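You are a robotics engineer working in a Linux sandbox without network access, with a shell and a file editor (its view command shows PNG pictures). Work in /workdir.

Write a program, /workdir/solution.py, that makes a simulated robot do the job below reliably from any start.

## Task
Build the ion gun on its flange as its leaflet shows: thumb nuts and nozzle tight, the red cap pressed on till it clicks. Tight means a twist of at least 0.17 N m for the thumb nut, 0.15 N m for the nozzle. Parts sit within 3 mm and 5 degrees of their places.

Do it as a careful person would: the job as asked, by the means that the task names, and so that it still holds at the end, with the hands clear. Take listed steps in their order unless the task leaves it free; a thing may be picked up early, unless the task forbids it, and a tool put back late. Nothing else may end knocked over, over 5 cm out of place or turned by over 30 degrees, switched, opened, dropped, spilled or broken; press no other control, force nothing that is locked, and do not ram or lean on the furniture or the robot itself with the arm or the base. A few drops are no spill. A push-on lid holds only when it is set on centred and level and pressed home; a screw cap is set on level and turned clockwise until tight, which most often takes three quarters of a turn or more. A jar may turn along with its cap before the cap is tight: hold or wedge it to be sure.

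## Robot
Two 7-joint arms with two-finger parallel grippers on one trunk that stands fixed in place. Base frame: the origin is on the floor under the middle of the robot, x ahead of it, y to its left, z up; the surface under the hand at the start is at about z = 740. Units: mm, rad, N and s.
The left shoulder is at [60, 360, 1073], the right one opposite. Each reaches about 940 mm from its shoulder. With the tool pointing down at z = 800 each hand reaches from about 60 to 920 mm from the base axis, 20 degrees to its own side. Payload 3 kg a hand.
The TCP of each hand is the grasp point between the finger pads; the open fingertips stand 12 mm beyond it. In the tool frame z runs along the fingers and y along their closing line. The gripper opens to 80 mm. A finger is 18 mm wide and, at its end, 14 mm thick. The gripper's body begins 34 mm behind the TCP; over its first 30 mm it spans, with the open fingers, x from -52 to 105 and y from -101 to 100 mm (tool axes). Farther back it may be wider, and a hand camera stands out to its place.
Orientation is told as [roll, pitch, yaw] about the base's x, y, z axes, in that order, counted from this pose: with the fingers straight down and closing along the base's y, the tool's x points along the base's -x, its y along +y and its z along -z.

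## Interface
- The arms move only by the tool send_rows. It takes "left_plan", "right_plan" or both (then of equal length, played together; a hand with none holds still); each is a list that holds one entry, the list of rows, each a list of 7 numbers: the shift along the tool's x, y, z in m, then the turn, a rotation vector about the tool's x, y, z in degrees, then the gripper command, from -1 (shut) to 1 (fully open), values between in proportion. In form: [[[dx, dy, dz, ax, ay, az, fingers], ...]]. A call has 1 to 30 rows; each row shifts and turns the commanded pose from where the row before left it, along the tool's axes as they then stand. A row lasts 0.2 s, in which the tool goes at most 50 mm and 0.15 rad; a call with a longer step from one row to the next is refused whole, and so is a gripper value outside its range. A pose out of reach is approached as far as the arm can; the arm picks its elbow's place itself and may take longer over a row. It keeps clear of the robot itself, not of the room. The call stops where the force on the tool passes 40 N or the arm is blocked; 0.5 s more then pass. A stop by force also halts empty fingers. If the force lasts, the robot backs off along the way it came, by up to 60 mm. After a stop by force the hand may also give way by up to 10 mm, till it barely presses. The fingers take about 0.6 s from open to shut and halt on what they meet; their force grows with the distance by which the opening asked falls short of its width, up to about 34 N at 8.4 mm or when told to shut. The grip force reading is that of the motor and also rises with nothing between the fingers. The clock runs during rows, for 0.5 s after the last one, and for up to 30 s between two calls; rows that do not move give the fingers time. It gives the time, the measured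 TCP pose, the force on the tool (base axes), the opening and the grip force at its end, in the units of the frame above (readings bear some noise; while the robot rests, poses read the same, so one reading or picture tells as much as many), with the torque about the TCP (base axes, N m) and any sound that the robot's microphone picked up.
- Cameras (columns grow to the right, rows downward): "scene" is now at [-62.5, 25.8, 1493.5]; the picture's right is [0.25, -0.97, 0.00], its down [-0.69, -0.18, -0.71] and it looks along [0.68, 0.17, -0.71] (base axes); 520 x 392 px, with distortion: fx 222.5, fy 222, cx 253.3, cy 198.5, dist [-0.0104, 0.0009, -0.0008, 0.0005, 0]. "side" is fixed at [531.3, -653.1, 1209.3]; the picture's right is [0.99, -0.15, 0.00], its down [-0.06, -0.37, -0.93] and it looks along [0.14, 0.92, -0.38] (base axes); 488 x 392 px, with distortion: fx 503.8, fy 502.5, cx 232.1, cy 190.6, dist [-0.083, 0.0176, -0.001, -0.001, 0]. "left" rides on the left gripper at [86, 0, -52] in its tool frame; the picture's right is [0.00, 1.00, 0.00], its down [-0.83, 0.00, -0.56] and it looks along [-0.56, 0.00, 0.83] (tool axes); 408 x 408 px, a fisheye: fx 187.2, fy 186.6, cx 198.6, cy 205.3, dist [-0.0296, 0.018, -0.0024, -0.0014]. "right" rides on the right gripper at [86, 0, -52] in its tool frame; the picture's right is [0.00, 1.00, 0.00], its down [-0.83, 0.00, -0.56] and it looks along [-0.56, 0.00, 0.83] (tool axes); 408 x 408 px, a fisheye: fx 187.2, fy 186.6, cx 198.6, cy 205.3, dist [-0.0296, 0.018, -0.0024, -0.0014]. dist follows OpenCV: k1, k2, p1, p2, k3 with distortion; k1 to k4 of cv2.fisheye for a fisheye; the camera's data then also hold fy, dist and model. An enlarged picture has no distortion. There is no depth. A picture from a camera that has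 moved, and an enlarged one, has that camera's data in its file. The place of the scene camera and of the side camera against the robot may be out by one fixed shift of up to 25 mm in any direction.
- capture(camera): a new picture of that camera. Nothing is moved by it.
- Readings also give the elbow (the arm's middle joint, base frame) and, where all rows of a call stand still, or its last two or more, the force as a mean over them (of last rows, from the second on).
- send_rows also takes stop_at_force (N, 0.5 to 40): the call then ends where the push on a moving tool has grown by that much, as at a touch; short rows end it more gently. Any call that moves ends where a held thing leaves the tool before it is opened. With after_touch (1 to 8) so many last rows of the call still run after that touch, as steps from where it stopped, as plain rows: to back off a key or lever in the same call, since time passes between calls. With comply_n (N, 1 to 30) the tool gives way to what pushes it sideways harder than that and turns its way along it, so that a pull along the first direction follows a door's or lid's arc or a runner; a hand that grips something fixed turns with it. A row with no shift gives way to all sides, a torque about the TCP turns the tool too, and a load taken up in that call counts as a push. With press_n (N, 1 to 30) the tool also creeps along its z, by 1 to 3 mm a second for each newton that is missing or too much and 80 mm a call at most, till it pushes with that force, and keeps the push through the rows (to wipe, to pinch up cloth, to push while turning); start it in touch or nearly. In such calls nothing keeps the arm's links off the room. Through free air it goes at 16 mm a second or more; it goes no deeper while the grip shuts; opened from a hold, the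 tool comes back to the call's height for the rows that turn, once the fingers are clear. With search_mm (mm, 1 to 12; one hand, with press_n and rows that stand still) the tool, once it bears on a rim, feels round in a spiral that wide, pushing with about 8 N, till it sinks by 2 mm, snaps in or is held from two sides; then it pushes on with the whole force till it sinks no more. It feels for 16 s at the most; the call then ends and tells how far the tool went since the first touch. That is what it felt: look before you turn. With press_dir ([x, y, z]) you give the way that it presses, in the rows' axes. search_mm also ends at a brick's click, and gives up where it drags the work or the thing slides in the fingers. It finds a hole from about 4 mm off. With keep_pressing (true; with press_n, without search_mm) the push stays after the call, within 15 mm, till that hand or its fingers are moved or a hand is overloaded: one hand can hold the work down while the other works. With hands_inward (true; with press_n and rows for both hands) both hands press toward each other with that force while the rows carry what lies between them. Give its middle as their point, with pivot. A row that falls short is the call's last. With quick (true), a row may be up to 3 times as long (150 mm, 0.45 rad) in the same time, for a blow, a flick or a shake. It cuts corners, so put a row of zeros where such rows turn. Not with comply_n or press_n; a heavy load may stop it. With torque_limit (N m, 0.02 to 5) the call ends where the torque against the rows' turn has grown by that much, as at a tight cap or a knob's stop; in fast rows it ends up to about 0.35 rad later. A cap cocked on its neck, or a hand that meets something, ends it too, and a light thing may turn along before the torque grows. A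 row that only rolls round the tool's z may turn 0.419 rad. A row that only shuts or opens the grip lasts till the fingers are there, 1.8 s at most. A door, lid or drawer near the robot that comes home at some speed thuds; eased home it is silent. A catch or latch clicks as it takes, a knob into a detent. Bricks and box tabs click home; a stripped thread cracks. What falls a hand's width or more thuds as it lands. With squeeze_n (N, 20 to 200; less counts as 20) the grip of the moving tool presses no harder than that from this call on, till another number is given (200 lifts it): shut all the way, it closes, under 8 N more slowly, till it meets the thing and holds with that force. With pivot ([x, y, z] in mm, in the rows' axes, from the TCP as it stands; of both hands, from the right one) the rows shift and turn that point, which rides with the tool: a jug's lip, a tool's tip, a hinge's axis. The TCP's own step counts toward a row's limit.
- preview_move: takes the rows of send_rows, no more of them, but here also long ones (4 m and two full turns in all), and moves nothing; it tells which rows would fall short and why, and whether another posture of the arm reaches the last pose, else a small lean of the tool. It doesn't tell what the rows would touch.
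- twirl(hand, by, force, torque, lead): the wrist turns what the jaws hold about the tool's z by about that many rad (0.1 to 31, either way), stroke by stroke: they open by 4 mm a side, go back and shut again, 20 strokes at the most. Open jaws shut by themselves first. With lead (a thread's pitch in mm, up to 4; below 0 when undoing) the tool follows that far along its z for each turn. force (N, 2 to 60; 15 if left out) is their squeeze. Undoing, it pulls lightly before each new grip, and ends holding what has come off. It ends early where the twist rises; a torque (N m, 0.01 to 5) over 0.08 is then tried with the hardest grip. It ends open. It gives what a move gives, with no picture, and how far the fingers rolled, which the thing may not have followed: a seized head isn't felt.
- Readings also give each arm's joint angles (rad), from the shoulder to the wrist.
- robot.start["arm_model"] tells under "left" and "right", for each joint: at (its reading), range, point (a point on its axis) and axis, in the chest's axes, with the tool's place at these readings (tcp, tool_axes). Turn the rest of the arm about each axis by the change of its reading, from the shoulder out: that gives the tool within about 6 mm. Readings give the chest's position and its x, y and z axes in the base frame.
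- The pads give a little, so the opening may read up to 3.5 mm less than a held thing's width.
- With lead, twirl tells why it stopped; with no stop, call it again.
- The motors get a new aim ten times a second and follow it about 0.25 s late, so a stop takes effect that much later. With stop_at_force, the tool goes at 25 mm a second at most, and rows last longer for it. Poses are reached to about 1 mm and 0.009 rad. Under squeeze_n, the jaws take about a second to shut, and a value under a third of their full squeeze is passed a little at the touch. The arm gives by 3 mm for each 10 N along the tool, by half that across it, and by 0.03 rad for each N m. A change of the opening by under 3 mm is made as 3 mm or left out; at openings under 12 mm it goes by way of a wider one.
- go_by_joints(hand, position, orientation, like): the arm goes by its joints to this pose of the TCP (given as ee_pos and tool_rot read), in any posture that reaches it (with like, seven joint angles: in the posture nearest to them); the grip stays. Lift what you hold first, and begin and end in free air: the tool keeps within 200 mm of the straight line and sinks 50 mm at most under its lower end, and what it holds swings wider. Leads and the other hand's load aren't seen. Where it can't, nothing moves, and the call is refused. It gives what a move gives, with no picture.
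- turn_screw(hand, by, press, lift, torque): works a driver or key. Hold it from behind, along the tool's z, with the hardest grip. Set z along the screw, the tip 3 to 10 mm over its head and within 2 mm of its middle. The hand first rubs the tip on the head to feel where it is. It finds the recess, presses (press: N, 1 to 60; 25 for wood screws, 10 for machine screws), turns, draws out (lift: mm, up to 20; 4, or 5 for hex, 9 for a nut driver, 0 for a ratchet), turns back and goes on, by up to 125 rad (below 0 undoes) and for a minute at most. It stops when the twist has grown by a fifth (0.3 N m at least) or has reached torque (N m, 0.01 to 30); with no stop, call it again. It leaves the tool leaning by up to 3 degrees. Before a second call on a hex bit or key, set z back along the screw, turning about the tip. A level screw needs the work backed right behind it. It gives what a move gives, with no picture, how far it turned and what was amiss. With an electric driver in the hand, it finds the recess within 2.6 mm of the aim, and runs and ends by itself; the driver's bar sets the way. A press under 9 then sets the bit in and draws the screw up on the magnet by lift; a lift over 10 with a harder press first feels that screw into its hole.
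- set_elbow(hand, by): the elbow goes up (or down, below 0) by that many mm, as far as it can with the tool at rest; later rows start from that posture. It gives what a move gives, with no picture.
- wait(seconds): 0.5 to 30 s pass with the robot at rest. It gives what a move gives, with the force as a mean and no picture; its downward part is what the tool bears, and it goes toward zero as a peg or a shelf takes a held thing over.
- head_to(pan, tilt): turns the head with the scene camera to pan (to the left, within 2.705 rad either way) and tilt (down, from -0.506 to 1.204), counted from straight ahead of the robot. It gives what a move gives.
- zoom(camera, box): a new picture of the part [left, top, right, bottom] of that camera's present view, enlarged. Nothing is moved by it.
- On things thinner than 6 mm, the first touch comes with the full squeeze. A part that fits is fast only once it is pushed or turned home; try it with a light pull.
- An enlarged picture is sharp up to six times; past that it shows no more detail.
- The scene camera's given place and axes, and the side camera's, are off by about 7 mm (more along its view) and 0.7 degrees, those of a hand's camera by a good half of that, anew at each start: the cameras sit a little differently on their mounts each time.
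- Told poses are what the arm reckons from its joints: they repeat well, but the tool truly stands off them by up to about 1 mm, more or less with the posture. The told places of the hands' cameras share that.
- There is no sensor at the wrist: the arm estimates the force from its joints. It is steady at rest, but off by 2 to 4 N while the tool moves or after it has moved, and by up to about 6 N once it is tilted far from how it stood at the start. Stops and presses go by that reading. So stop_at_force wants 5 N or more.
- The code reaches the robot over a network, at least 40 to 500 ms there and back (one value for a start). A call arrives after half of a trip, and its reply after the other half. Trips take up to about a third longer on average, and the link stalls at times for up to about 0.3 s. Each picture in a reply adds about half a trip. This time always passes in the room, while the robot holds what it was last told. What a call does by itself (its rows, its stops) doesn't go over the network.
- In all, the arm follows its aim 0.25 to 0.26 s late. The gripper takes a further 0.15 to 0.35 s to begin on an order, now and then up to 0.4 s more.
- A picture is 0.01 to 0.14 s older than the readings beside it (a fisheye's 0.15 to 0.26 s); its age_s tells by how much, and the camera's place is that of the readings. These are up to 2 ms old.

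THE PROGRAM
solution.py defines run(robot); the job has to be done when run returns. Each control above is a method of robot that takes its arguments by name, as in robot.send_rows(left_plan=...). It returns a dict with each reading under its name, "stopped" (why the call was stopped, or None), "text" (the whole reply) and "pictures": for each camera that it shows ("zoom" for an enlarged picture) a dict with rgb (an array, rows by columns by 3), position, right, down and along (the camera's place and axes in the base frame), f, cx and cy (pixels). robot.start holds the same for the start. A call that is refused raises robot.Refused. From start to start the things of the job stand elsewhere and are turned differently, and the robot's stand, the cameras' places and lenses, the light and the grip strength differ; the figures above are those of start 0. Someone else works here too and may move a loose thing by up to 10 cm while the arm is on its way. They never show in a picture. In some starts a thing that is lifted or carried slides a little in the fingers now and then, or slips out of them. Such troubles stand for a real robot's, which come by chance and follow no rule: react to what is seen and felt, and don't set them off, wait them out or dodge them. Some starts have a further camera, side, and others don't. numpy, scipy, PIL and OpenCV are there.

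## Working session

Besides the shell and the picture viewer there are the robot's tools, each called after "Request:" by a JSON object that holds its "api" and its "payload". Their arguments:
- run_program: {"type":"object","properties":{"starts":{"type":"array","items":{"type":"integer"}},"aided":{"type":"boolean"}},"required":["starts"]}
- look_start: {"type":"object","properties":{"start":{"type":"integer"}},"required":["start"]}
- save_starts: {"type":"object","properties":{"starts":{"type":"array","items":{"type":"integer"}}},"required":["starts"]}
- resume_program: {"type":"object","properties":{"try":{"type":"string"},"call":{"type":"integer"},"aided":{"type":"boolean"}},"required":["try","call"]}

Start 0 reads:
clock: 0.0
left_ee_pos: [541.5, 408.1, 1079.4]
left_tool_rot: [0.0, 0.0, 0.002]
left_ft_force: [0.0, 0.0, 0.0]
left_ft_torque: [0.0, 0.0, 0.0]
left_width: 80.1
left_gripper_force: 0.0
left_joint angles: [-0.129, -0.195, 0.028, 2.269, 0.007, 1.068, -0.103]
left_elbow: [79.1, 360.0, 1399.0]
right_ee_pos: [569.1, -110.8, 997.8]
right_tool_rot: [-0.002, 0.0, 0.003]
right_ft_force: [0.0, 0.0, 0.0]
right_ft_torque: [0.0, 0.0, 0.0]
right_width: 80.1
right_gripper_force: 0.1
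right_joint angles: [0.354, 0.138, 0.103, 2.093, -0.019, 0.913, 0.466]
right_elbow: [174.0, -309.1, 1374.9]
chest position: [-0.1, 0.1, 1072.9]
chest axes: [[1.0, 0.0004, 0.0], [-0.0004, 1.0, 0.0], [0.0, 0.0, 1.0]]
head pan, tilt: [0.25, 0.785]
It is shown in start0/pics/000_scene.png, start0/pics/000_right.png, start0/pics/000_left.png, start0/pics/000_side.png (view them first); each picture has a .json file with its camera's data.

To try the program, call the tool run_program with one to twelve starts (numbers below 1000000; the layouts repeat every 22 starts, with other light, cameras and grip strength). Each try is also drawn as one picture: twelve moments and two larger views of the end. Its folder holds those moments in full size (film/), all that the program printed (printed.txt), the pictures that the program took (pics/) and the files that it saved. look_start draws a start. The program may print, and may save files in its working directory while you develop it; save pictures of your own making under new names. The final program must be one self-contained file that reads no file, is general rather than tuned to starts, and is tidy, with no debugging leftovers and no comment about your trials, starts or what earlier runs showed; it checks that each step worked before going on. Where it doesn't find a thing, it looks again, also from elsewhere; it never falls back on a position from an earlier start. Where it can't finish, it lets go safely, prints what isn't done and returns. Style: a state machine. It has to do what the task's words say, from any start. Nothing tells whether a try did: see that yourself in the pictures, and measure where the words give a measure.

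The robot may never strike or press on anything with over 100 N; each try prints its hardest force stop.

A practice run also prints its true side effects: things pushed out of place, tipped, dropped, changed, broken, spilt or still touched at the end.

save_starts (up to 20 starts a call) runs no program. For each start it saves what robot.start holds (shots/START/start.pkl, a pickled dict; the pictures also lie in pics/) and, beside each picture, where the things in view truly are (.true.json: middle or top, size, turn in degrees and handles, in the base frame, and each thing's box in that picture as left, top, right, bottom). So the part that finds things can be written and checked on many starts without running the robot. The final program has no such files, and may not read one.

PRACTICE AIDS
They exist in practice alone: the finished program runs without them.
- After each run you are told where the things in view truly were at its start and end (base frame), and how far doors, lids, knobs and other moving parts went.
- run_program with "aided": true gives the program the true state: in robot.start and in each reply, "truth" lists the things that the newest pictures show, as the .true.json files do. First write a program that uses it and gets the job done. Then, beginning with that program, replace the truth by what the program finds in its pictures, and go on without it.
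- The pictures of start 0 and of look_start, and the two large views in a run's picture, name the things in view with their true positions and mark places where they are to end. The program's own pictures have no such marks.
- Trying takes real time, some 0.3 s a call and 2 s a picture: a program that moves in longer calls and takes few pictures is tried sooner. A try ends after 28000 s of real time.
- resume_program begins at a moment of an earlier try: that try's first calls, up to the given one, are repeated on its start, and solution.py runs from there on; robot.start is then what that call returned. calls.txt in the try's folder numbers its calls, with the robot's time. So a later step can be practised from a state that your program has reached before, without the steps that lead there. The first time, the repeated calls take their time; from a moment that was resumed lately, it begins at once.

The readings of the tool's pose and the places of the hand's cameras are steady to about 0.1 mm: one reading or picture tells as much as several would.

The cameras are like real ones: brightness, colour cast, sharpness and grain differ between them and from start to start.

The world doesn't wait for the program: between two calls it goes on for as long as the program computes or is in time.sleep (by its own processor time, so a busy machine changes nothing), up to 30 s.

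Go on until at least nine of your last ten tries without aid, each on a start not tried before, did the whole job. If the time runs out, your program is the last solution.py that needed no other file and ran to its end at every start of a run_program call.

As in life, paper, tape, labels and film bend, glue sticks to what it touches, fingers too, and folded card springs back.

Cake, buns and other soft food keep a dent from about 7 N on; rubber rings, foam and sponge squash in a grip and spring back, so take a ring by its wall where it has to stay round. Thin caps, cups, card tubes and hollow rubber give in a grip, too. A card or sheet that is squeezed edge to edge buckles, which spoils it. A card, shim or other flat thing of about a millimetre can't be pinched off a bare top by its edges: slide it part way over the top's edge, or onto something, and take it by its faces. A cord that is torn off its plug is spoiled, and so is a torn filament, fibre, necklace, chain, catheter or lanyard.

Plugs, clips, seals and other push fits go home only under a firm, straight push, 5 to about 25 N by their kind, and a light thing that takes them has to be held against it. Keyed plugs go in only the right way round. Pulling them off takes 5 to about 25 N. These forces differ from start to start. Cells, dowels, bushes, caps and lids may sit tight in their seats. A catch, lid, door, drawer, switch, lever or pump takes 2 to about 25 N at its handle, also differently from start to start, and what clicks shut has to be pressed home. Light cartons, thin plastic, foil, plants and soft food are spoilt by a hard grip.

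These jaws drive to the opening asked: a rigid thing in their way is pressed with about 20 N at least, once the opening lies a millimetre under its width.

```bash
cd /workdir; ls -laR . | head -50; cat start0/pics/*.json; nproc; python3 -V
```

```text
.:
total 16
drwxr-xr-x  4 agent agent 4096 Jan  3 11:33 .
drwxr-xr-x 22 root  root  4096 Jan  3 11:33 ..
drwxr-xr-x  2 agent agent 4096 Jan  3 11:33 pics
drwxr-xr-x  3 agent agent 4096 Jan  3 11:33 start0

./pics:
total 8
drwxr-xr-x 2 agent agent 4096 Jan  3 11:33 .
drwxr-xr-x 4 agent agent 4096 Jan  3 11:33 ..

./start0:
total 12
drwxr-xr-x 3 agent agent 4096 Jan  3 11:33 .
drwxr-xr-x 4 agent agent 4096 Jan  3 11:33 ..
drwxr-xr-x 2 agent agent 4096 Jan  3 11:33 pics

./start0/pics:
total 1036
drwxr-xr-x 2 agent agent   4096 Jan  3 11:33 .
drwxr-xr-x 3 agent agent   4096 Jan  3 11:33 ..
-rw-r--r-- 1 agent agent    269 Jan  1  1970 000_left.json
-rw-r--r-- 1 agent agent 218947 Jan  1  1970 000_left.png
-rw-r--r-- 1 agent agent    272 Jan  1  1970 000_right.json
-rw-r--r-- 1 agent agent 234797 Jan  1  1970 000_right.png
-rw-r--r-- 1 agent agent    274 Jan  1  1970 000_scene.json
-rw-r--r-- 1 agent agent 266877 Jan  1  1970 000_scene.png
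-rw-r--r-- 1 agent agent    272 Jan  1  1970 000_side.json
-rw-r--r-- 1 agent agent 306546 Jan  1  1970 000_side.png
{"position": [455.5, 407.6, 1132.6], "right": [-0.0018, 1.0, 0.0015], "down": [0.8272, 0.0006, 0.5618], "along": [0.5618, 0.0022, -0.8272], "f": 187.2, "cx": 198.6, "cy": 205.3, "fy": 186.6, "dist": [-0.0296, 0.018, -0.0024, -0.0014], "model": "fisheye", "age_s": 0.19}{"position": [483.3, -111.2, 1049.9], "right": [-0.0041, 1.0, -0.0001], "down": [0.8274, 0.0035, 0.5616], "along": [0.5616, 0.0023, -0.8274], "f": 187.2, "cx": 198.6, "cy": 205.3, "fy": 186.6, "dist": [-0.0296, 0.018, -0.0024, -0.0014], "model": "fisheye", "age_s": 0.167}{"position": [-62.5, 25.8, 1493.5], "right": [0.2476, -0.9689, 0.0], "down": [-0.6856, -0.1752, -0.7066], "along": [0.6846, 0.1749, -0.7076], "f": 222.5, "cx": 253.3, "cy": 198.5, "fy": 222.0, "dist": [-0.0104, 0.0009, -0.0008, 0.0005, 0], "model": "radial", "age_s": 0.028}{"position": [531.3, -653.1, 1209.3], "right": [0.9885, -0.151, 0.0], "down": [-0.0572, -0.3742, -0.9256], "along": [0.1398, 0.915, -0.3786], "f": 503.8, "cx": 232.1, "cy": 190.6, "fy": 502.5, "dist": [-0.083, 0.0176, -0.001, -0.001, 0], "model": "radial", "age_s": 0.021}2
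Python 3.13.15
```

View /workdir/start0/pics/000_scene.png

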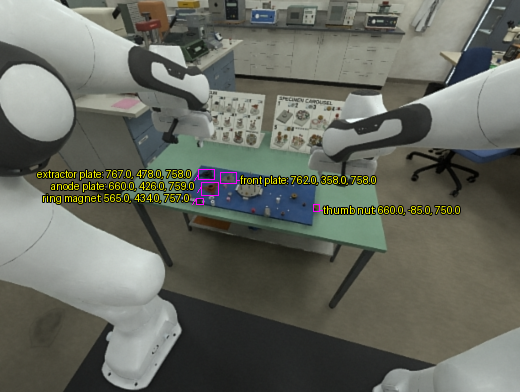

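View /workdir/start0/pics/000_right.png

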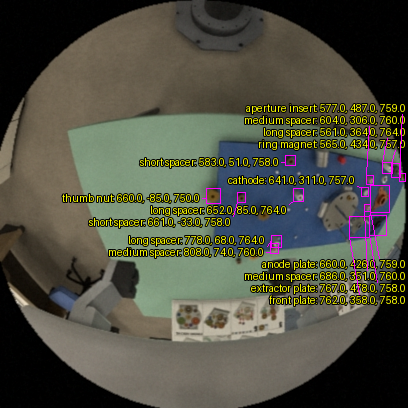

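View /workdir/start0/pics/000_left.png

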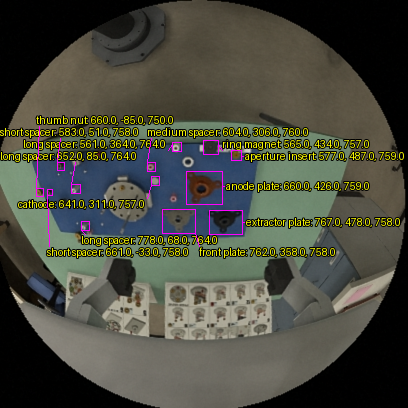

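View /workdir/start0/pics/000_side.png

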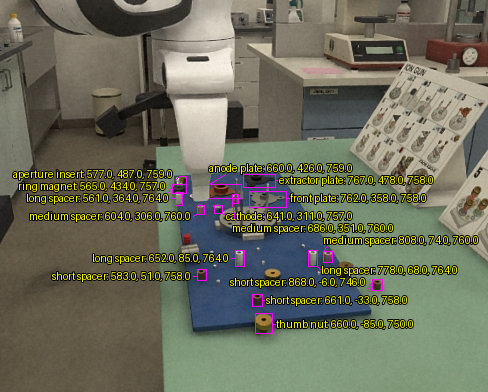

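Request:
{"api": "save_starts", "payload": {"starts": [0,1,2,3,4,5,6,7,8,9,10,11,12,13,14,15,16,17,18,19]}}

```text
shots/0: start.pkl, pics/000_scene.true.json, pics/000_right.true.json, pics/000_left.true.json, pics/000_side.true.json
shots/1: start.pkl, pics/000_scene.true.json, pics/000_right.true.json, pics/000_left.true.json, pics/000_side.true.json
shots/2: start.pkl, pics/000_scene.true.json, pics/000_right.true.json, pics/000_left.true.json, pics/000_side.true.json
shots/3: start.pkl, pics/000_scene.true.json, pics/000_right.true.json, pics/000_left.true.json, pics/000_side.true.json
shots/4: start.pkl, pics/000_scene.true.json, pics/000_right.true.json, pics/000_left.true.json, pics/000_side.true.json
shots/5: start.pkl, pics/000_scene.true.json, pics/000_right.true.json, pics/000_left.true.json, pics/000_side.true.json
shots/6: start.pkl, pics/000_scene.true.json, pics/000_right.true.json, pics/000_left.true.json, pics/000_side.true.json
shots/7: start.pkl, pics/000_scene.true.json, pics/000_right.true.json, pics/000_left.true.json, pics/000_side.true.json
shots/8: start.pkl, pics/000_scene.true.json, pics/000_right.true.json, pics/000_left.true.json, pics/000_side.true.json
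shots/9: start.pkl, pics/000_scene.true.json, pics/000_right.true.json, pics/000_left.true.json, pics/000_side.true.json
shots/10: start.pkl, pics/000_scene.true.json, pics/000_right.true.json, pics/000_left.true.json, pics/000_side.true.json
shots/11: start.pkl, pics/000_scene.true.json, pics/000_right.true.json, pics/000_left.true.json, pics/000_side.true.json
shots/12: start.pkl, pics/000_scene.true.json, pics/000_right.true.json, pics/000_left.true.json, pics/000_side.true.json
shots/13: start.pkl, pics/000_scene.true.json, pics/000_right.true.json, pics/000_left.true.json, pics/000_side.true.json
shots/14: start.pkl, pics/000_scene.true.json, pics/000_right.true.json, pics/000_left.true.json, pics/000_side.true.json
shots/15: start.pkl, pics/000_scene.true.json, pics/000_right.true.json, pics/000_left.true.json, pics/000_side.true.json
shots/16: start.pkl, pics/000_scene.true.json, pics/000_right.true.json, pics/000_left.true.json, pics/000_side.true.json
shots/17: start.pkl, pics/000_scene.true.json, pics/000_right.true.json, pics/000_left.true.json, pics/000_side.true.json
shots/18: start.pkl, pics/000_scene.true.json, pics/000_right.true.json, pics/000_left.true.json, pics/000_side.true.json
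shots/19: start.pkl, pics/000_scene.true.json, pics/000_right.true.json, pics/000_left.true.json, pics/000_side.true.json
```

Request:
{"api": "look_start", "payload": {"start": 1}}

```text
clock: 0.0
left_ee_pos: [518.1, 236.9, 1056.5]
left_tool_rot: [0.0, 0.0, 0.0]
left_ft_force: [0.0, 0.0, 0.0]
left_ft_torque: [0.0, 0.0, 0.0]
left_width: 79.9
left_gripper_force: 0.1
left_joint angles: [0.161, -0.201, 0.098, 2.335, 0.023, 1.007, 0.244]
left_elbow: [76.0, 348.9, 1399.1]
right_ee_pos: [516.9, -265.6, 1074.9]
right_tool_rot: [0.0, 0.001, 0.0]
right_ft_force: [0.0, 0.0, 0.0]
right_ft_torque: [0.0, 0.0, 0.0]
right_width: 79.9
right_gripper_force: 0.1
right_joint angles: [0.099, -0.244, 0.098, 2.33, 0.028, 1.056, 0.182]
right_elbow: [62.1, -352.0, 1399.1]
chest position: [-0.1, -0.1, 1073.1]
chest axes: [[1.0, 0.0005, 0.0], [-0.0005, 1.0, 0.0], [0.0, 0.0, 1.0]]
head pan, tilt: [0.147, 0.785]
pictures: runs/002_start1/pics/000_scene.png, runs/002_start1/pics/000_right.png, runs/002_start1/pics/000_left.png, runs/002_start1/pics/000_side.png
```

```bash
cd /workdir; ls shots/0 shots/0/pics; for c in scene left right side; do echo $c; cat shots/0/pics/000_$c.true.json; echo; done | head -c 14000; python3 -c "
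import pickle
d=pickle.load(open('shots/0/start.pkl','rb'))
for k,v in d.items():
    if k=='pictures':
        for c,p in v.items(): print(c,{a:(b if a!='rgb' else b.shape) for a,b in p.items()})
    else: print(k,repr(v))
"
```

```text
shots/0:
pics
start.pkl

shots/0/pics:
000_left.json
000_left.png
000_left.true.json
000_right.json
000_right.png
000_right.true.json
000_scene.json
000_scene.png
000_scene.true.json
000_side.json
000_side.png
000_side.true.json
scene
{"time_s": 0.0, "things": [{"name": "ring magnet", "centre": [565.0, 434.0, 757.0], "size": [29.0, 29.0, 10.0], "yaw": -24.0, "tilt": 0, "foot_top_z": [752.0, 762.0], "box": [196, 198, 203, 204]}, {"name": "cathode", "centre": [641.0, 311.0, 757.0], "size": [18.0, 18.0, 10.0], "yaw": 114.0, "tilt": 0, "foot_top_z": [752.0, 762.0]}, {"name": "long spacer", "centre": [652.0, 85.0, 764.0], "size": [13.0, 13.0, 24.0], "yaw": 168.0, "tilt": 0, "foot_top_z": [752.0, 776.0]}, {"name": "long spacer", "centre": [561.0, 364.0, 764.0], "size": [13.0, 13.0, 24.0], "yaw": 175.0, "tilt": 0, "foot_top_z": [752.0, 776.0]}, {"name": "long spacer", "centre": [778.0, 68.0, 764.0], "size": [13.0, 13.0, 24.0], "yaw": 18.0, "tilt": 0, "foot_top_z": [752.0, 776.0]}, {"name": "anode plate", "centre": [660.0, 426.0, 759.0], "size": [85.0, 79.0, 14.0], "yaw": 10.0, "tilt": 0, "foot_top_z": [752.0, 766.0], "box": [201, 182, 218, 195]}, {"name": "medium spacer", "centre": [686.0, 351.0, 760.0], "size": [13.0, 13.0, 16.0], "yaw": -69.0, "tilt": 0, "foot_top_z": [752.0, 768.0]}, {"name": "medium spacer", "centre": [604.0, 306.0, 760.0], "size": [13.0, 13.0, 16.0], "yaw": 40.0, "tilt": 0, "foot_top_z": [752.0, 768.0]}, {"name": "medium spacer", "centre": [808.0, 74.0, 760.0], "size": [13.0, 13.0, 16.0], "yaw": 153.0, "tilt": 0, "foot_top_z":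 [752.0, 768.0]}, {"name": "extractor plate", "centre": [767.0, 478.0, 758.0], "size": [85.0, 79.0, 12.0], "yaw": -90.0, "tilt": 0, "foot_top_z": [752.0, 764.0], "box": [198, 169, 214, 179]}, {"name": "short spacer", "centre": [661.0, -33.0, 758.0], "size": [13.0, 13.0, 13.0], "yaw": 157.0, "tilt": 0, "foot_top_z": [752.0, 765.0]}, {"name": "short spacer", "centre": [583.0, 51.0, 758.0], "size": [13.0, 13.0, 13.0], "yaw": -89.0, "tilt": 0, "foot_top_z": [752.0, 765.0]}, {"name": "short spacer", "centre": [868.0, -6.0, 746.0], "size": [13.0, 13.0, 13.0], "yaw": 57.0, "tilt": 0, "foot_top_z": [740.0, 753.0]}, {"name": "front plate", "centre": [762.0, 358.0, 758.0], "size": [85.0, 79.0, 12.0], "yaw": -90.0, "tilt": 0, "foot_top_z": [752.0, 764.0], "box": [220, 172, 236, 183]}, {"name": "aperture insert", "centre": [577.0, 487.0, 759.0], "size": [17.0, 17.0, 15.0], "yaw": -175.0, "tilt": 0, "foot_top_z": [752.0, 767.0]}, {"name": "thumb nut", "centre": [660.0, -85.0, 750.0], "size": [24.0, 24.0, 20.0], "yaw": -66.0, "tilt": 4, "foot_top_z": [739.0, 762.0], "box": [313, 204, 319, 211]}]}
left
{"time_s": 0.0, "things": [{"name": "ring magnet", "centre": [565.0, 434.0, 757.0], "size": [29.0, 29.0, 10.0], "yaw": -24.0, "tilt": 0, "foot_top_z": [752.0, 762.0], "box": [203, 140, 218, 154]}, {"name": "cathode", "centre": [641.0, 311.0, 757.0], "size": [18.0, 18.0, 10.0], "yaw": 114.0, "tilt": 0, "foot_top_z": [752.0, 762.0], "box": [151, 176, 159, 185]}, {"name": "long spacer", "centre": [652.0, 85.0, 764.0], "size": [13.0, 13.0, 24.0], "yaw": 168.0, "tilt": 0, "foot_top_z": [752.0, 776.0], "box": [71, 184, 80, 193]}, {"name": "long spacer", "centre": [561.0, 364.0, 764.0], "size": [13.0, 13.0, 24.0], "yaw": 175.0, "tilt": 0, "foot_top_z": [752.0, 776.0], "box": [172, 142, 181, 151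]}, {"name": "long spacer", "centre": [778.0, 68.0, 764.0], "size": [13.0, 13.0, 24.0], "yaw": 18.0, "tilt": 0, "foot_top_z": [752.0, 776.0], "box": [81, 221, 89, 230]}, {"name": "anode plate", "centre": [660.0, 426.0, 759.0], "size": [85.0, 79.0, 14.0], "yaw": 10.0, "tilt": 0, "foot_top_z": [752.0, 766.0], "box": [186, 171, 222, 204]}, {"name": "medium spacer", "centre": [686.0, 351.0, 760.0], "size": [13.0, 13.0, 16.0], "yaw": -69.0, "tilt": 0, "foot_top_z": [752.0, 768.0]}, {"name": "medium spacer", "centre": [604.0, 306.0, 760.0], "size": [13.0, 13.0, 16.0], "yaw": 40.0, "tilt": 0, "foot_top_z": [752.0, 768.0], "box": [147, 162, 155, 171]}, {"name": "medium spacer", "centre": [808.0, 74.0, 760.0], "size": [13.0, 13.0, 16.0], "yaw": 153.0, "tilt": 0, "foot_top_z": [752.0, 768.0]}, {"name": "extractor plate", "centre": [767.0, 478.0, 758.0], "size": [85.0, 79.0, 12.0], "yaw": -90.0, "tilt": 0, "foot_top_z": [752.0, 764.0], "box": [209, 210, 242, 234]}, {"name": "short spacer", "centre": [661.0, -33.0, 758.0], "size": [13.0, 13.0, 13.0], "yaw": 157.0, "tilt": 0, "foot_top_z": [752.0, 765.0], "box": [47, 189, 52, 195]}, {"name": "short spacer", "centre": [583.0, 51.0, 758.0], "size": [13.0, 13.0, 13.0], "yaw": -89.0, "tilt": 0, "foot_top_z": [752.0, 765.0], "box": [57, 162, 64, 170]}, {"name": "short spacer", "centre": [868.0, -6.0, 746.0], "size": [13.0, 13.0, 13.0], "yaw": 57.0, "tilt": 0, "foot_top_z": [740.0, 753.0]}, {"name": "front plate", "centre": [762.0, 358.0, 758.0], "size": [85.0, 79.0, 12.0], "yaw": -90.0, "tilt": 0, "foot_top_z": [752.0, 764.0], "box": [162, 209, 195, 233]}, {"name": "aperture insert", "centre": [577.0, 487.0, 759.0], "size": [17.0, 17.0, 15.0], "yaw": -175.0, "tilt": 0, "foot_top_z": [752.0, 767.0], "box": [231, 150, 241, 160]}, {"name": "thumb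 nut", "centre": [660.0, -85.0, 750.0], "size": [24.0, 24.0, 20.0], "yaw": -66.0, "tilt": 4, "foot_top_z": [739.0, 762.0], "box": [36, 188, 43, 196]}]}
right
{"time_s": 0.0, "things": [{"name": "ring magnet", "centre": [565.0, 434.0, 757.0], "size": [29.0, 29.0, 10.0], "yaw": -24.0, "tilt": 0, "foot_top_z": [752.0, 762.0], "box": [391, 163, 400, 177]}, {"name": "cathode", "centre": [641.0, 311.0, 757.0], "size": [18.0, 18.0, 10.0], "yaw": 114.0, "tilt": 0, "foot_top_z": [752.0, 762.0], "box": [361, 187, 368, 196]}, {"name": "long spacer", "centre": [652.0, 85.0, 764.0], "size": [13.0, 13.0, 24.0], "yaw": 168.0, "tilt": 0, "foot_top_z": [752.0, 776.0], "box": [293, 188, 303, 201]}, {"name": "long spacer", "centre": [561.0, 364.0, 764.0], "size": [13.0, 13.0, 24.0], "yaw": 175.0, "tilt": 0, "foot_top_z": [752.0, 776.0], "box": [382, 162, 392, 173]}, {"name": "long spacer", "centre": [778.0, 68.0, 764.0], "size": [13.0, 13.0, 24.0], "yaw": 18.0, "tilt": 0, "foot_top_z": [752.0, 776.0], "box": [271, 235, 281, 247]}, {"name": "anode plate", "centre": [660.0, 426.0, 759.0], "size": [85.0, 79.0, 14.0], "yaw": 10.0, "tilt": 0, "foot_top_z": [752.0, 766.0], "box": [370, 185, 389, 212]}, {"name": "medium spacer", "centre": [686.0, 351.0, 760.0], "size": [13.0, 13.0, 16.0], "yaw": -69.0, "tilt": 0, "foot_top_z": [752.0, 768.0], "box": [364, 204, 370, 211]}, {"name": "medium spacer", "centre": [604.0, 306.0, 760.0], "size": [13.0, 13.0, 16.0], "yaw": 40.0, "tilt": 0, "foot_top_z": [752.0, 768.0], "box": [366, 175, 373, 184]}, {"name": "medium spacer", "centre": [808.0, 74.0, 760.0], "size": [13.0, 13.0, 16.0], "yaw": 153.0, "tilt": 0, "foot_top_z": [752.0, 768.0], "box": [270, 243, 278, 253]}, {"name": "extractor plate", "centre": [767.0, 478.0, 758.0], "size": [85.0, 79.0, 12.0], "yaw":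 -90.0, "tilt": 0, "foot_top_z": [752.0, 764.0], "box": [369, 215, 386, 235]}, {"name": "short spacer", "centre": [661.0, -33.0, 758.0], "size": [13.0, 13.0, 13.0], "yaw": 157.0, "tilt": 0, "foot_top_z": [752.0, 765.0], "box": [237, 192, 245, 202]}, {"name": "short spacer", "centre": [583.0, 51.0, 758.0], "size": [13.0, 13.0, 13.0], "yaw": -89.0, "tilt": 0, "foot_top_z": [752.0, 765.0], "box": [285, 155, 295, 165]}, {"name": "short spacer", "centre": [868.0, -6.0, 746.0], "size": [13.0, 13.0, 13.0], "yaw": 57.0, "tilt": 0, "foot_top_z": [740.0, 753.0]}, {"name": "front plate", "centre": [762.0, 358.0, 758.0], "size": [85.0, 79.0, 12.0], "yaw": -90.0, "tilt": 0, "foot_top_z": [752.0, 764.0], "box": [349, 216, 369, 237]}, {"name": "aperture insert", "centre": [577.0, 487.0, 759.0], "size": [17.0, 17.0, 15.0], "yaw": -175.0, "tilt": 0, "foot_top_z": [752.0, 767.0], "box": [399, 173, 405, 181]}, {"name": "thumb nut", "centre": [660.0, -85.0, 750.0], "size": [24.0, 24.0, 20.0], "yaw": -66.0, "tilt": 4, "foot_top_z": [739.0, 762.0], "box": [206, 188, 220, 203]}]}
side
{"time_s": 0.0, "things": [{"name": "ring magnet", "centre": [565.0, 434.0, 757.0], "size": [29.0, 29.0, 10.0], "yaw": -24.0, "tilt": 0, "foot_top_z": [752.0, 762.0], "box": [172, 184, 186, 193]}, {"name": "cathode", "centre": [641.0, 311.0, 757.0], "size": [18.0, 18.0, 10.0], "yaw": 114.0, "tilt": 0, "foot_top_z": [752.0, 762.0], "box": [214, 205, 222, 213]}, {"name": "long spacer", "centre": [652.0, 85.0, 764.0], "size": [13.0, 13.0, 24.0], "yaw": 168.0, "tilt": 0, "foot_top_z": [752.0, 776.0], "box": [235, 250, 244, 266]}, {"name": "long spacer", "centre": [561.0, 364.0, 764.0], "size": [13.0, 13.0, 24.0], "yaw": 175.0, "tilt": 0, "foot_top_z": [752.0, 776.0], "box": [175, 192, 182, 205]}, {"name": "long spacer",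 "centre": [778.0, 68.0, 764.0], "size": [13.0, 13.0, 24.0], "yaw": 18.0, "tilt": 0, "foot_top_z": [752.0, 776.0], "box": [308, 250, 317, 266]}, {"name": "anode plate", "centre": [660.0, 426.0, 759.0], "size": [85.0, 79.0, 14.0], "yaw": 10.0, "tilt": 0, "foot_top_z": [752.0, 766.0], "box": [209, 184, 241, 198]}, {"name": "medium spacer", "centre": [686.0, 351.0, 760.0], "size": [13.0, 13.0, 16.0], "yaw": -69.0, "tilt": 0, "foot_top_z": [752.0, 768.0], "box": [232, 194, 238, 203]}, {"name": "medium spacer", "centre": [604.0, 306.0, 760.0], "size": [13.0, 13.0, 16.0], "yaw": 40.0, "tilt": 0, "foot_top_z": [752.0, 768.0], "box": [197, 205, 204, 214]}, {"name": "medium spacer", "centre": [808.0, 74.0, 760.0], "size": [13.0, 13.0, 16.0], "yaw": 153.0, "tilt": 0, "foot_top_z": [752.0, 768.0], "box": [323, 251, 332, 262]}, {"name": "extractor plate", "centre": [767.0, 478.0, 758.0], "size": [85.0, 79.0, 12.0], "yaw": -90.0, "tilt": 0, "foot_top_z": [752.0, 764.0], "box": [243, 174, 275, 187]}, {"name": "short spacer", "centre": [661.0, -33.0, 758.0], "size": [13.0, 13.0, 13.0], "yaw": 157.0, "tilt": 0, "foot_top_z": [752.0, 765.0], "box": [252, 294, 262, 306]}, {"name": "short spacer", "centre": [583.0, 51.0, 758.0], "size": [13.0, 13.0, 13.0], "yaw": -89.0, "tilt": 0, "foot_top_z": [752.0, 765.0], "box": [197, 269, 206, 280]}, {"name": "short spacer", "centre": [868.0, -6.0, 746.0], "size": [13.0, 13.0, 13.0], "yaw": 57.0, "tilt": 0, "foot_top_z": [740.0, 753.0], "box": [372, 279, 382, 290]}, {"name": "front plate", "centre": [762.0, 358.0, 758.0], "size": [85.0, 79.0, 12.0], "yaw": -90.0, "tilt": 0, "foot_top_z": [752.0, 764.0], "box": [249, 191, 286, 207]}, {"name": "aperture insert", "centre": [577.0, 487.0, 759.0], "size": [17.0, 17.0, 15.0], "yaw": -175.0, "tilt": 0, "foot_top_z":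 [752.0, 767.0], "box": [179, 176, 186, 184]}, {"name": "thumb nut", "centre": [660.0, -85.0, 750.0], "size": [24.0, 24.0, 20.0], "yaw": -66.0, "tilt": 4, "foot_top_z": [739.0, 762.0], "box": [255, 313, 272, 333]}]}
stopped None
text 'clock: 0.0\nleft_ee_pos: [541.5, 408.1, 1079.4]\nleft_tool_rot: [0.0, 0.0, 0.002]\nleft_ft_force: [0.0, 0.0, 0.0]\nleft_ft_torque: [0.0, 0.0, 0.0]\nleft_width: 80.1\nleft_gripper_force: 0.0\nleft_joint angles: [-0.129, -0.195, 0.028, 2.269, 0.007, 1.068, -0.103]\nleft_elbow: [79.1, 360.0, 1399.0]\nright_ee_pos: [569.1, -110.8, 997.8]\nright_tool_rot: [-0.002, 0.0, 0.003]\nright_ft_force: [0.0, 0.0, 0.0]\nright_ft_torque: [0.0, 0.0, 0.0]\nright_width: 80.1\nright_gripper_force: 0.1\nright_joint angles: [0.354, 0.138, 0.103, 2.093, -0.019, 0.913, 0.466]\nright_elbow: [174.0, -309.1, 1374.9]\nchest position: [-0.1, 0.1, 1072.9]\nchest axes: [[1.0, 0.0004, 0.0], [-0.0004, 1.0, 0.0], [0.0, 0.0, 1.0]]\nhead pan, tilt: [0.25, 0.785]'
clock 0.0
left_ee_pos [541.5, 408.1, 1079.4]
left_tool_rot [0.0, 0.0, 0.002]
left_ft_force [0.0, 0.0, 0.0]
left_ft_torque [0.0, 0.0, 0.0]
left_width 80.1
left_gripper_force 0.0
left_joint angles [-0.129, -0.195, 0.028, 2.269, 0.007, 1.068, -0.103]
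left_elbow [79.1, 360.0, 1399.0]
right_ee_pos [569.1, -110.8, 997.8]
right_tool_rot [-0.002, 0.0, 0.003]
right_ft_force [0.0, 0.0, 0.0]
right_ft_torque [0.0, 0.0, 0.0]
right_width 80.1
right_gripper_force 0.1
right_joint angles [0.354, 0.138, 0.103, 2.093, -0.019, 0.913, 0.466]
right_elbow [174.0, -309.1, 1374.9]
chest position [-0.1, 0.1, 1072.9]
chest axes [[1.0, 0.0004, 0.0], [-0.0004, 1.0, 0.0], [0.0, 0.0, 1.0]]
head pan, tilt [0.25, 0.785]
scene {'position': array([ -62.5,   25.8, 1493.5]), 'right': array([ 0.2476, -0.9689,  0.    ]), 'down': array([-0.6856, -0.1752, -0.7066]), 'along': array([ 0.6846,  0.1749, -0.7076]), 'f': 222.5, 'cx': 253.3, 'cy': 198.5, 'fy': 222.0, 'dist': array([-0.0104,  0.0009, -0.0008,  0.0005,  0.    ]), 'model': 'radial', 'age_s': 0.028, 'rgb': (392, 520, 3)}
right {'position': array([ 483.3, -111.2, 1049.9]), 'right': array([-4.1e-03,  1.0e+00, -1.0e-04]), 'down': array([0.8274, 0.0035, 0.5616]), 'along': array([ 0.5616,  0.0023, -0.8274]), 'f': 187.2, 'cx': 198.6, 'cy': 205.3, 'fy': 186.6, 'dist': array([-0.0296,  0.018 , -0.0024, -0.0014]), 'model': 'fisheye', 'age_s': 0.167, 'rgb': (408, 408, 3)}
left {'position': array([ 455.5,  407.6, 1132.6]), 'right': array([-0.0018,  1.    ,  0.0015]), 'down': array([8.272e-01, 6.000e-04, 5.618e-01]), 'along': array([ 0.5618,  0.0022, -0.8272]), 'f': 187.2, 'cx': 198.6, 'cy': 205.3, 'fy': 186.6, 'dist': array([-0.0296,  0.018 , -0.0024, -0.0014]), 'model': 'fisheye', 'age_s': 0.19, 'rgb': (408, 408, 3)}
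side {'position': array([ 531.3, -653.1, 1209.3]), 'right': array([ 0.9885, -0.151 ,  0.    ]), 'down': array([-0.0572, -0.3742, -0.9256]), 'along': array([ 0.1398,  0.915 , -0.3786]), 'f': 503.8, 'cx': 232.1, 'cy': 190.6, 'fy': 502.5, 'dist': array([-0.083 ,  0.0176, -0.001 , -0.001 ,  0.    ]), 'model': 'radial', 'age_s': 0.021, 'rgb': (392, 488, 3)}
arm_model {'left': {'at': [-0.12828, -0.19565, 0.02845, 2.26875, 0.00628, 1.06867, -0.10297], 'range': [[-2.86234, 2.86234], [-1.72788, 1.72788], [-2.86234, 2.86234], [0.10472, 3.03687], [-2.86234, 2.86234], [-0.57596, 3.12414], [-3.64774, 2.07694]], 'point': [[60.0, 360.0, 0.0], [60.0, 360.0, 0.0], [-0.9, 352.1, 310.0], [79.6, 360.2, 326.0], [453.9, 398.5, 213.4], [453.9, 398.5, 213.4], [541.4, 407.6, 106.4]], 'axis': [[0.0, 0.0, -1.0], [-0.128, 0.9918, 0.0], [0.1927, 0.0249, -0.9809], [-0.1003, 0.9949, 0.0055], [-0.8718, -0.0906, 0.4815], [-0.1033, 0.9947, 0.0001], [0.0002, 0.0, 1.0]], 'slides': [False, False, False, False, False, False, False], 'tcp': [541.4, 407.6, 6.4], 'tool_axes': [[-1.0, -0.0005, 0.0002], [-0.0005, 1.0, 0.0], [-0.0002, 0.0, -1.0]]}, 'right': {'at': [0.3543, 0.13718, 0.10315, 2.09317, -0.01885, 0.91316, 0.4653], 'range': [[-2.86234, 2.86234], [-1.72788, 1.72788], [-2.86234, 2.86234], [0.10472, 3.03687], [-2.86234, 2.86234], [-0.57596, 3.12414], [-3.64774, 2.07694]], 'point': [[60.0, -360.0, 0.0], [60.0, -360.0, 0.0], [100.5, -345.0, 313.0], [173.8, -308.8, 301.8], [490.6, -150.6, 132.0], [490.6, -150.6, 132.0], [569.1, -111.0, 24.9]], 'axis': [[0.0, 0.0, 1.0], [-0.3469, 0.9379, 0.0], [0.1283, 0.0474, 0.9906], [-0.4407, 0.8975, 0.0141], [0.7059, 0.3562, -0.6122], [-0.4511, 0.8925, -0.0009], [-0.0006, -0.0013, -1.0]], 'slides': [False, False, False, False, False, False, False], 'tcp': [569.1, -111.2,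 -75.1], 'tool_axes': [[-1.0, -0.0027, 0.0006], [-0.0027, 1.0, -0.0013], [-0.0006, -0.0013, -1.0]]}}
```

View /workdir/runs/002_start1/pics/000_scene.png

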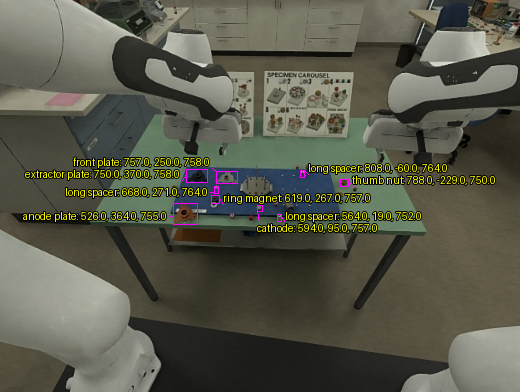

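```bash
mkdir -p /workdir/dev; cd /workdir; cat > dev/base.py <<'EOF'
import numpy as np, cv2, pickle
from scipy.spatial.transform import Rotation as Rot
R0=np.diag([-1.,1.,-1.])
def rot_of(rpy): return Rot.from_euler('xyz',rpy).as_matrix()@R0
class Arm:
    def __init__(s,robot):
        s.r=robot; s.last=robot.start; s.grip={'left':1.,'right':1.}
    def pose(s,h): return np.array(s.last[h+'_ee_pos'],float), rot_of(s.last[h+'_tool_rot'])
    def move(s,h,p,rpy=None,grip=None,step=45,**kw):
        p0,Ra=s.pose(h); Rb=Ra if rpy is None else rot_of(rpy)
        if grip is not None: s.grip[h]=grip
        p=np.array(p,float)
        rv=Rot.from_matrix(Ra.T@Rb).as_rotvec()
        n=int(max(1,np.ceil(np.linalg.norm(p-p0)/step),np.ceil(np.linalg.norm(rv)/0.14)))
        rows=[];R=Ra
        for i in range(n):
            d=R.T@(p-p0)/n/1000
            rows.append([*map(float,d),*map(float,np.degrees(rv/n)),s.grip[h]])
            R=R@Rot.from_rotvec(rv/n).as_matrix()
        for i in range(0,n,30):
            s.last=s.r.send_rows(**{h+'_plan':[rows[i:i+30]]},**kw)
        return s.last
EOF
cat dev/base.py > solution.py; cat >> solution.py <<'EOF'
from PIL import Image
def sv(r,n):
    for c,p in r['pictures'].items():
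        Image.fromarray(p['rgb']).save(f'{n}_{c}.png')
        print(n,c,{a:(b if a!='rgb' else b.shape) for a,b in p.items()})
def run(robot):
    a=Arm(robot)
    print(robot.start.get('truth'))
    r=a.move('left',[800,430,1000],[0,-0.6,0]); print(r['text']); print(r.keys(), r['pictures'].keys())
    r=robot.capture(camera='left'); sv(r,'a'); print(r['text'])
    r=robot.zoom(camera='left',box=[100,100,300,300]); sv(r,'b'); print(r['text'])
    r=robot.zoom(camera='left',box=[0,0,408,408]); sv(r,'c'); print(r['text'])
    r=a.move('left',[660,200,930],[0,0.3,0]); print(r['text'])
    r=robot.capture(camera='left'); sv(r,'d')
    r=robot.zoom(camera='left',box=[150,150,260,260]); sv(r,'e'); print(r['text'])
    print(r.get('truth'))
EOF
```

```text
(no output)
```

Request:
{"api": "run_program", "payload": {"starts": [0], "aided": true}}

```text
start 0: the program ran to its end; ended at 7 s after 7 calls; force stops 0; side effects: none; picture: runs/003_start0/film.png
truly, at the start (base frame, mm): ring magnet middle [565.0, 434.0, 757.0], turned -24.0 degrees; cathode middle [641.0, 311.0, 757.0], turned 114.0 degrees; long spacer middle [652.0, 85.0, 764.0], turned 168.0 degrees; long spacer middle [561.0, 364.0, 764.0], turned 175.0 degrees; long spacer middle [778.0, 68.0, 764.0], turned 18.0 degrees; anode plate middle [660.0, 426.0, 759.0], turned 10.0 degrees; medium spacer middle [686.0, 351.0, 760.0], turned -69.0 degrees; medium spacer middle [604.0, 306.0, 760.0], turned 40.0 degrees; medium spacer middle [808.0, 74.0, 760.0], turned 153.0 degrees; extractor plate middle [767.0, 478.0, 758.0], turned -90.0 degrees; short spacer middle [661.0, -33.0, 758.0], turned 157.0 degrees; short spacer middle [583.0, 51.0, 758.0], turned -89.0 degrees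; short spacer middle [868.0, -6.0, 746.0], turned 57.0 degrees; front plate middle [762.0, 358.0, 758.0], turned -90.0 degrees; aperture insert middle [577.0, 487.0, 759.0], turned -175.0 degrees; thumb nut middle [660.0, -85.0, 750.0], turned -66.0 degrees
truly, at the end (base frame, mm): ring magnet middle [565.0, 434.0, 757.0], turned -24.0 degrees; cathode middle [641.0, 311.0, 757.0], turned 114.0 degrees; long spacer middle [652.0, 85.0, 764.0], turned 168.0 degrees; long spacer middle [561.0, 364.0, 764.0], turned 175.0 degrees; long spacer middle [778.0, 68.0, 764.0], turned 18.0 degrees; anode plate middle [660.0, 426.0, 759.0], turned 10.0 degrees; medium spacer middle [686.0, 351.0, 760.0], turned -69.0 degrees; medium spacer middle [604.0, 306.0, 760.0], turned 40.0 degrees; medium spacer middle [808.0, 74.0, 760.0], turned 153.0 degrees; extractor plate middle [767.0, 478.0, 758.0], turned -90.0 degrees; short spacer middle [661.0, -33.0, 758.0], turned 157.0 degrees; short spacer middle [583.0, 51.0, 758.0], turned -89.0 degrees; short spacer middle [868.0, -6.0, 746.0], turned 57.0 degrees; front plate middle [762.0, 358.0, 758.0], turned -90.0 degrees; aperture insert middle [577.0, 487.0, 759.0], turned -175.0 degrees; thumb nut middle [660.0, -85.0, 750.0], turned -66.0 degrees
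.0e-04,  1.0e+00,  5.4e-03]), 'down': array([ 0.9541, -0.0013,  0.2994]), 'along': array([ 0.2994,  0.0052, -0.9541]), 'f': 642.9, 'cx': 178.8, 'cy': 204.9, 'age_s': 0.21, 'rgb': (408, 408, 3)}
3.43 times; it has an f, cx and cy of its own
[{'name': 'ring magnet', 'centre': [565.0, 434.0, 757.0], 'size': [29.0, 29.0, 10.0], 'yaw': -24.0, 'tilt': 0, 'foot_top_z': [752.0, 762.0]}, {'name': 'cathode', 'centre': [641.0, 311.0, 757.0], 'size': [18.0, 18.0, 10.0], 'yaw': 114.0, 'tilt': 0, 'foot_top_z': [752.0, 762.0]}, {'name': 'long spacer', 'centre': [652.0, 85.0, 764.0], 'size': [13.0, 13.0, 24.0], 'yaw': 168.0, 'tilt': 0, 'foot_top_z': [752.0, 776.0]}, {'name': 'long spacer', 'centre': [561.0, 364.0, 764.0], 'size': [13.0, 13.0, 24.0], 'yaw': 175.0, 'tilt': 0, 'foot_top_z': [752.0, 776.0]}, {'name': 'long spacer', 'centre': [778.0, 68.0, 764.0], 'size': [13.0, 13.0, 24.0], 'yaw': 18.0, 'tilt': 0, 'foot_top_z': [752.0, 776.0]}, {'name': 'anode plate', 'centre': [660.0, 426.0, 759.0], 'size': [85.0, 79.0, 14.0], 'yaw': 10.0, 'tilt': 0, 'foot_top_z': [752.0, 766.0]}, {'name': 'medium spacer', 'centre': [686.0, 351.0, 760.0], 'size': [13.0, 13.0, 16.0], 'yaw': -69.0, 'tilt': 0, 'foot_top_z': [752.0, 768.0]}, {'name': 'medium spacer', 'centre': [604.0, 306.0, 760.0], 'size': [13.0, 13.0, 16.0], 'yaw': 40.0, 'tilt': 0, 'foot_top_z': [752.0, 768.0]}, {'name': 'medium spacer', 'centre': [808.0, 74.0, 760.0], 'size': [13.0, 13.0, 16.0], 'yaw': 153.0, 'tilt': 0, 'foot_top_z': [752.0, 768.0]}, {'name': 'extractor plate', 'centre': [767.0, 478.0, 758.0], 'size': [85.0, 79.0, 12.0], 'yaw': -90.0, 'tilt': 0, 'foot_top_z': [752.0, 764.0]}, {'name': 'short spacer', 'centre': [661.0, -33.0, 758.0], 'size': [13.0, 13.0, 13.0], 'yaw': 157.0, 'tilt': 0, 'foot_top_z': [752.0, 765.0]}, {'name':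 'short spacer', 'centre': [583.0, 51.0, 758.0], 'size': [13.0, 13.0, 13.0], 'yaw': -89.0, 'tilt': 0, 'foot_top_z': [752.0, 765.0]}, {'name': 'short spacer', 'centre': [868.0, -6.0, 746.0], 'size': [13.0, 13.0, 13.0], 'yaw': 57.0, 'tilt': 0, 'foot_top_z': [740.0, 753.0]}, {'name': 'front plate', 'centre': [762.0, 358.0, 758.0], 'size': [85.0, 79.0, 12.0], 'yaw': -90.0, 'tilt': 0, 'foot_top_z': [752.0, 764.0]}, {'name': 'aperture insert', 'centre': [577.0, 487.0, 759.0], 'size': [17.0, 17.0, 15.0], 'yaw': -175.0, 'tilt': 0, 'foot_top_z': [752.0, 767.0]}, {'name': 'thumb nut', 'centre': [660.0, -85.0, 750.0], 'size': [24.0, 24.0, 20.0], 'yaw': -66.0, 'tilt': 4, 'foot_top_z': [739.0, 762.0]}]
```

```bash
cd /workdir/runs/003_start0; ls -R . | head -50; head -c 6000 printed.txt | tail -c 4200; cat calls.txt | cut -c1-300
```

```text
.:
a_left.png
b_zoom.png
c_zoom.png
calls.txt
d_left.png
e_zoom.png
film
film.png
pics
printed.txt
solution.py

./film:
00_0s.png
01_0s.png
02_0s.png
03_6s.png
04_6s.png
05_6s.png
06_6s.png
07_6s.png
08_6s.png
09_7s.png
10_7s.png
11_7s.png

./pics:
000_left.json
000_left.png
000_right.json
000_right.png
000_scene.json
000_scene.png
000_side.json
000_side.png
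002_left.json
002_left.png
003_zoom.json
003_zoom.png
004_zoom.json
004_zoom.png
007_left.json
007_left.png
008_zoom.json
008_zoom.png
0, 'foot_top_z': [740.0, 753.0]}, {'name': 'front plate', 'centre': [762.0, 358.0, 758.0], 'size': [85.0, 79.0, 12.0], 'yaw': -90.0, 'tilt': 0, 'foot_top_z': [752.0, 764.0]}, {'name': 'aperture insert', 'centre': [577.0, 487.0, 759.0], 'size': [17.0, 17.0, 15.0], 'yaw': -175.0, 'tilt': 0, 'foot_top_z': [752.0, 767.0]}, {'name': 'thumb nut', 'centre': [660.0, -85.0, 750.0], 'size': [24.0, 24.0, 20.0], 'yaw': -66.0, 'tilt': 4, 'foot_top_z': [739.0, 762.0]}]
clock: 2.1
left_ee_pos: [799.7, 429.1, 1001.4]
left_tool_rot: [-0.004, -0.595, 0.002]
left_ft_force: [-0.8, 1.4, 0.0]
left_ft_torque: [-0.15, -0.09, 0.11]
left_width: 80.1
left_gripper_force: 0.2
left_joint angles: [-0.148, 0.461, 0.065, 1.843, 0.124, 0.248, -0.209]
left_elbow: [273.0, 386.0, 1319.0]
right_ee_pos: [568.7, -111.3, 998.0]
right_tool_rot: [-0.002, 0.0, 0.003]
right_ft_force: [0.5, 0.5, -0.7]
right_ft_torque: [0.0, -0.12, 0.05]
right_width: 80.1
right_gripper_force: 0.1
right_joint angles: [0.354, 0.136, 0.103, 2.094, -0.019, 0.913, 0.464]
right_elbow: [174.0, -309.1, 1374.9]
left joints allow a turn about the tool's z of: [4.189, -2.793]
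chest position: [-0.4, 0.0, 1072.9]
chest axes: [[1.0, -0.0001, 0.0003], [0.0001, 1.0, 0.0001], [-0.0003, -0.0001, 1.0]]
head pan, tilt: [0.25, 0.785]
dict_keys(['stopped', 'text', 'clock', 'left_ee_pos', 'left_tool_rot', 'left_ft_force', 'left_ft_torque', 'left_width', 'left_gripper_force', 'left_joint angles', 'left_elbow', 'right_ee_pos', 'right_tool_rot', 'right_ft_force', 'right_ft_torque', 'right_width', 'right_gripper_force', 'right_joint angles', 'right_elbow', "left joints allow a turn about the tool's z of", 'chest position', 'chest axes', 'head pan, tilt', 'truth', 'pictures']) dict_keys([])
a left {'position': array([699. , 429.1, 995.4]), 'right': array([-2.e-04,  1.e+00,  1.e-04]), 'down': array([3.679e-01, 1.000e-04, 9.299e-01]), 'along': array([ 9.299e-01,  2.000e-04, -3.679e-01]), 'f': 187.2, 'cx': 198.6, 'cy': 205.3, 'fy': 186.6, 'dist': array([-0.0296,  0.018 , -0.0024, -0.0014]), 'model': 'fisheye', 'age_s': 0.213, 'rgb': (408, 408, 3)}
taken
b zoom {'position': array([699.1, 429. , 995.1]), 'right': array([-6.e-04,  1.e+00,  2.e-04]), 'down': array([3.672e-01, 1.000e-04, 9.302e-01]), 'along': array([ 9.302e-01,  6.000e-04, -3.672e-01]), 'f': 296.0, 'cx': 200.1, 'cy': 217.6, 'age_s': 0.192, 'rgb': (408, 408, 3)}
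1.58 times; it has an f, cx and cy of its own
c zoom {'position': array([699.1, 429. , 995.1]), 'right': array([-6.e-04,  1.e+00,  2.e-04]), 'down': array([3.671e-01, 1.000e-04, 9.302e-01]), 'along': array([ 9.302e-01,  6.000e-04, -3.671e-01]), 'f': 95.1, 'cx': 203.8, 'cy': 203.8, 'age_s': 0.204, 'rgb': (408, 408, 3)}
0.51 times; it has an f, cx and cy of its own
clock: 5.7
left_ee_pos: [660.2, 200.7, 927.6]
left_tool_rot: [0.009, 0.291, 0.002]
left_ft_force: [0.3, 1.4, 0.9]
left_ft_torque: [-0.2, 0.04, 0.18]
left_width: 80.1
left_gripper_force: 0.0
left_joint angles: [0.195, 0.538, 0.056, 1.642, 0.037, 1.248, 0.23]
left_elbow: [286.9, 310.0, 1301.9]
right_ee_pos: [569.0, -111.1, 997.7]
right_tool_rot: [-0.002, 0.0, 0.003]
right_ft_force: [-0.6, 0.2, -0.1]
right_ft_torque: [0.01, -0.31, 0.13]
right_width: 80.1
right_gripper_force: 0.1
right_joint angles: [0.354, 0.136, 0.103, 2.094, -0.019, 0.913, 0.464]
right_elbow: [174.0, -309.1, 1374.9]
left joints allow a turn about the tool's z of: [4.363, -1.92]
chest position: [-0.1, 0.2, 1072.9]
chest axes: [[1.0, 0.0, 0.0], [0.0, 1.0, -0.0001], [0.0, 0.0001, 1.0]]
head pan, tilt: [0.25, 0.785]
d left {'position': array([ 593.2,  200.2, 1003.1]), 'right': array([4.0e-04, 1.0e+00, 6.3e-03]), 'down': array([ 0.9541, -0.0022,  0.2993]), 'along': array([ 0.2993,  0.0059, -0.9541]), 'f': 187.2, 'cx': 198.6, 'cy': 205.3, 'fy': 186.6, 'dist': array([-0.0296,  0.018 , -0.0024, -0.0014]), 'model': 'fisheye', 'age_s': 0.212, 'rgb': (408, 408, 3)}
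e zoom {'position': array([ 593. ,  200.1, 1003. ]), 'right': array([-3.0e-04,  1.0e+00,  5.4e-03]), 'down': array([ 0.9541, -0.0013,  0.2994]), 'along': array([ 0.2994,  0.0052, -0.9541]), 'f': 642.9, 'cx': 178.8, 'cy': 204.9, 'age_s': 0.21, 'rgb': (408, 408, 3)}
3.43 times; it has an f, cx and cy of its own
[{'name': 'ri1 2.1 s send_rows
2 2.3 s capture
3 2.8 s zoom
4 3.3 s zoom
5 5.7 s send_rows
6 5.9 s capture
7 6.4 s zoom
```

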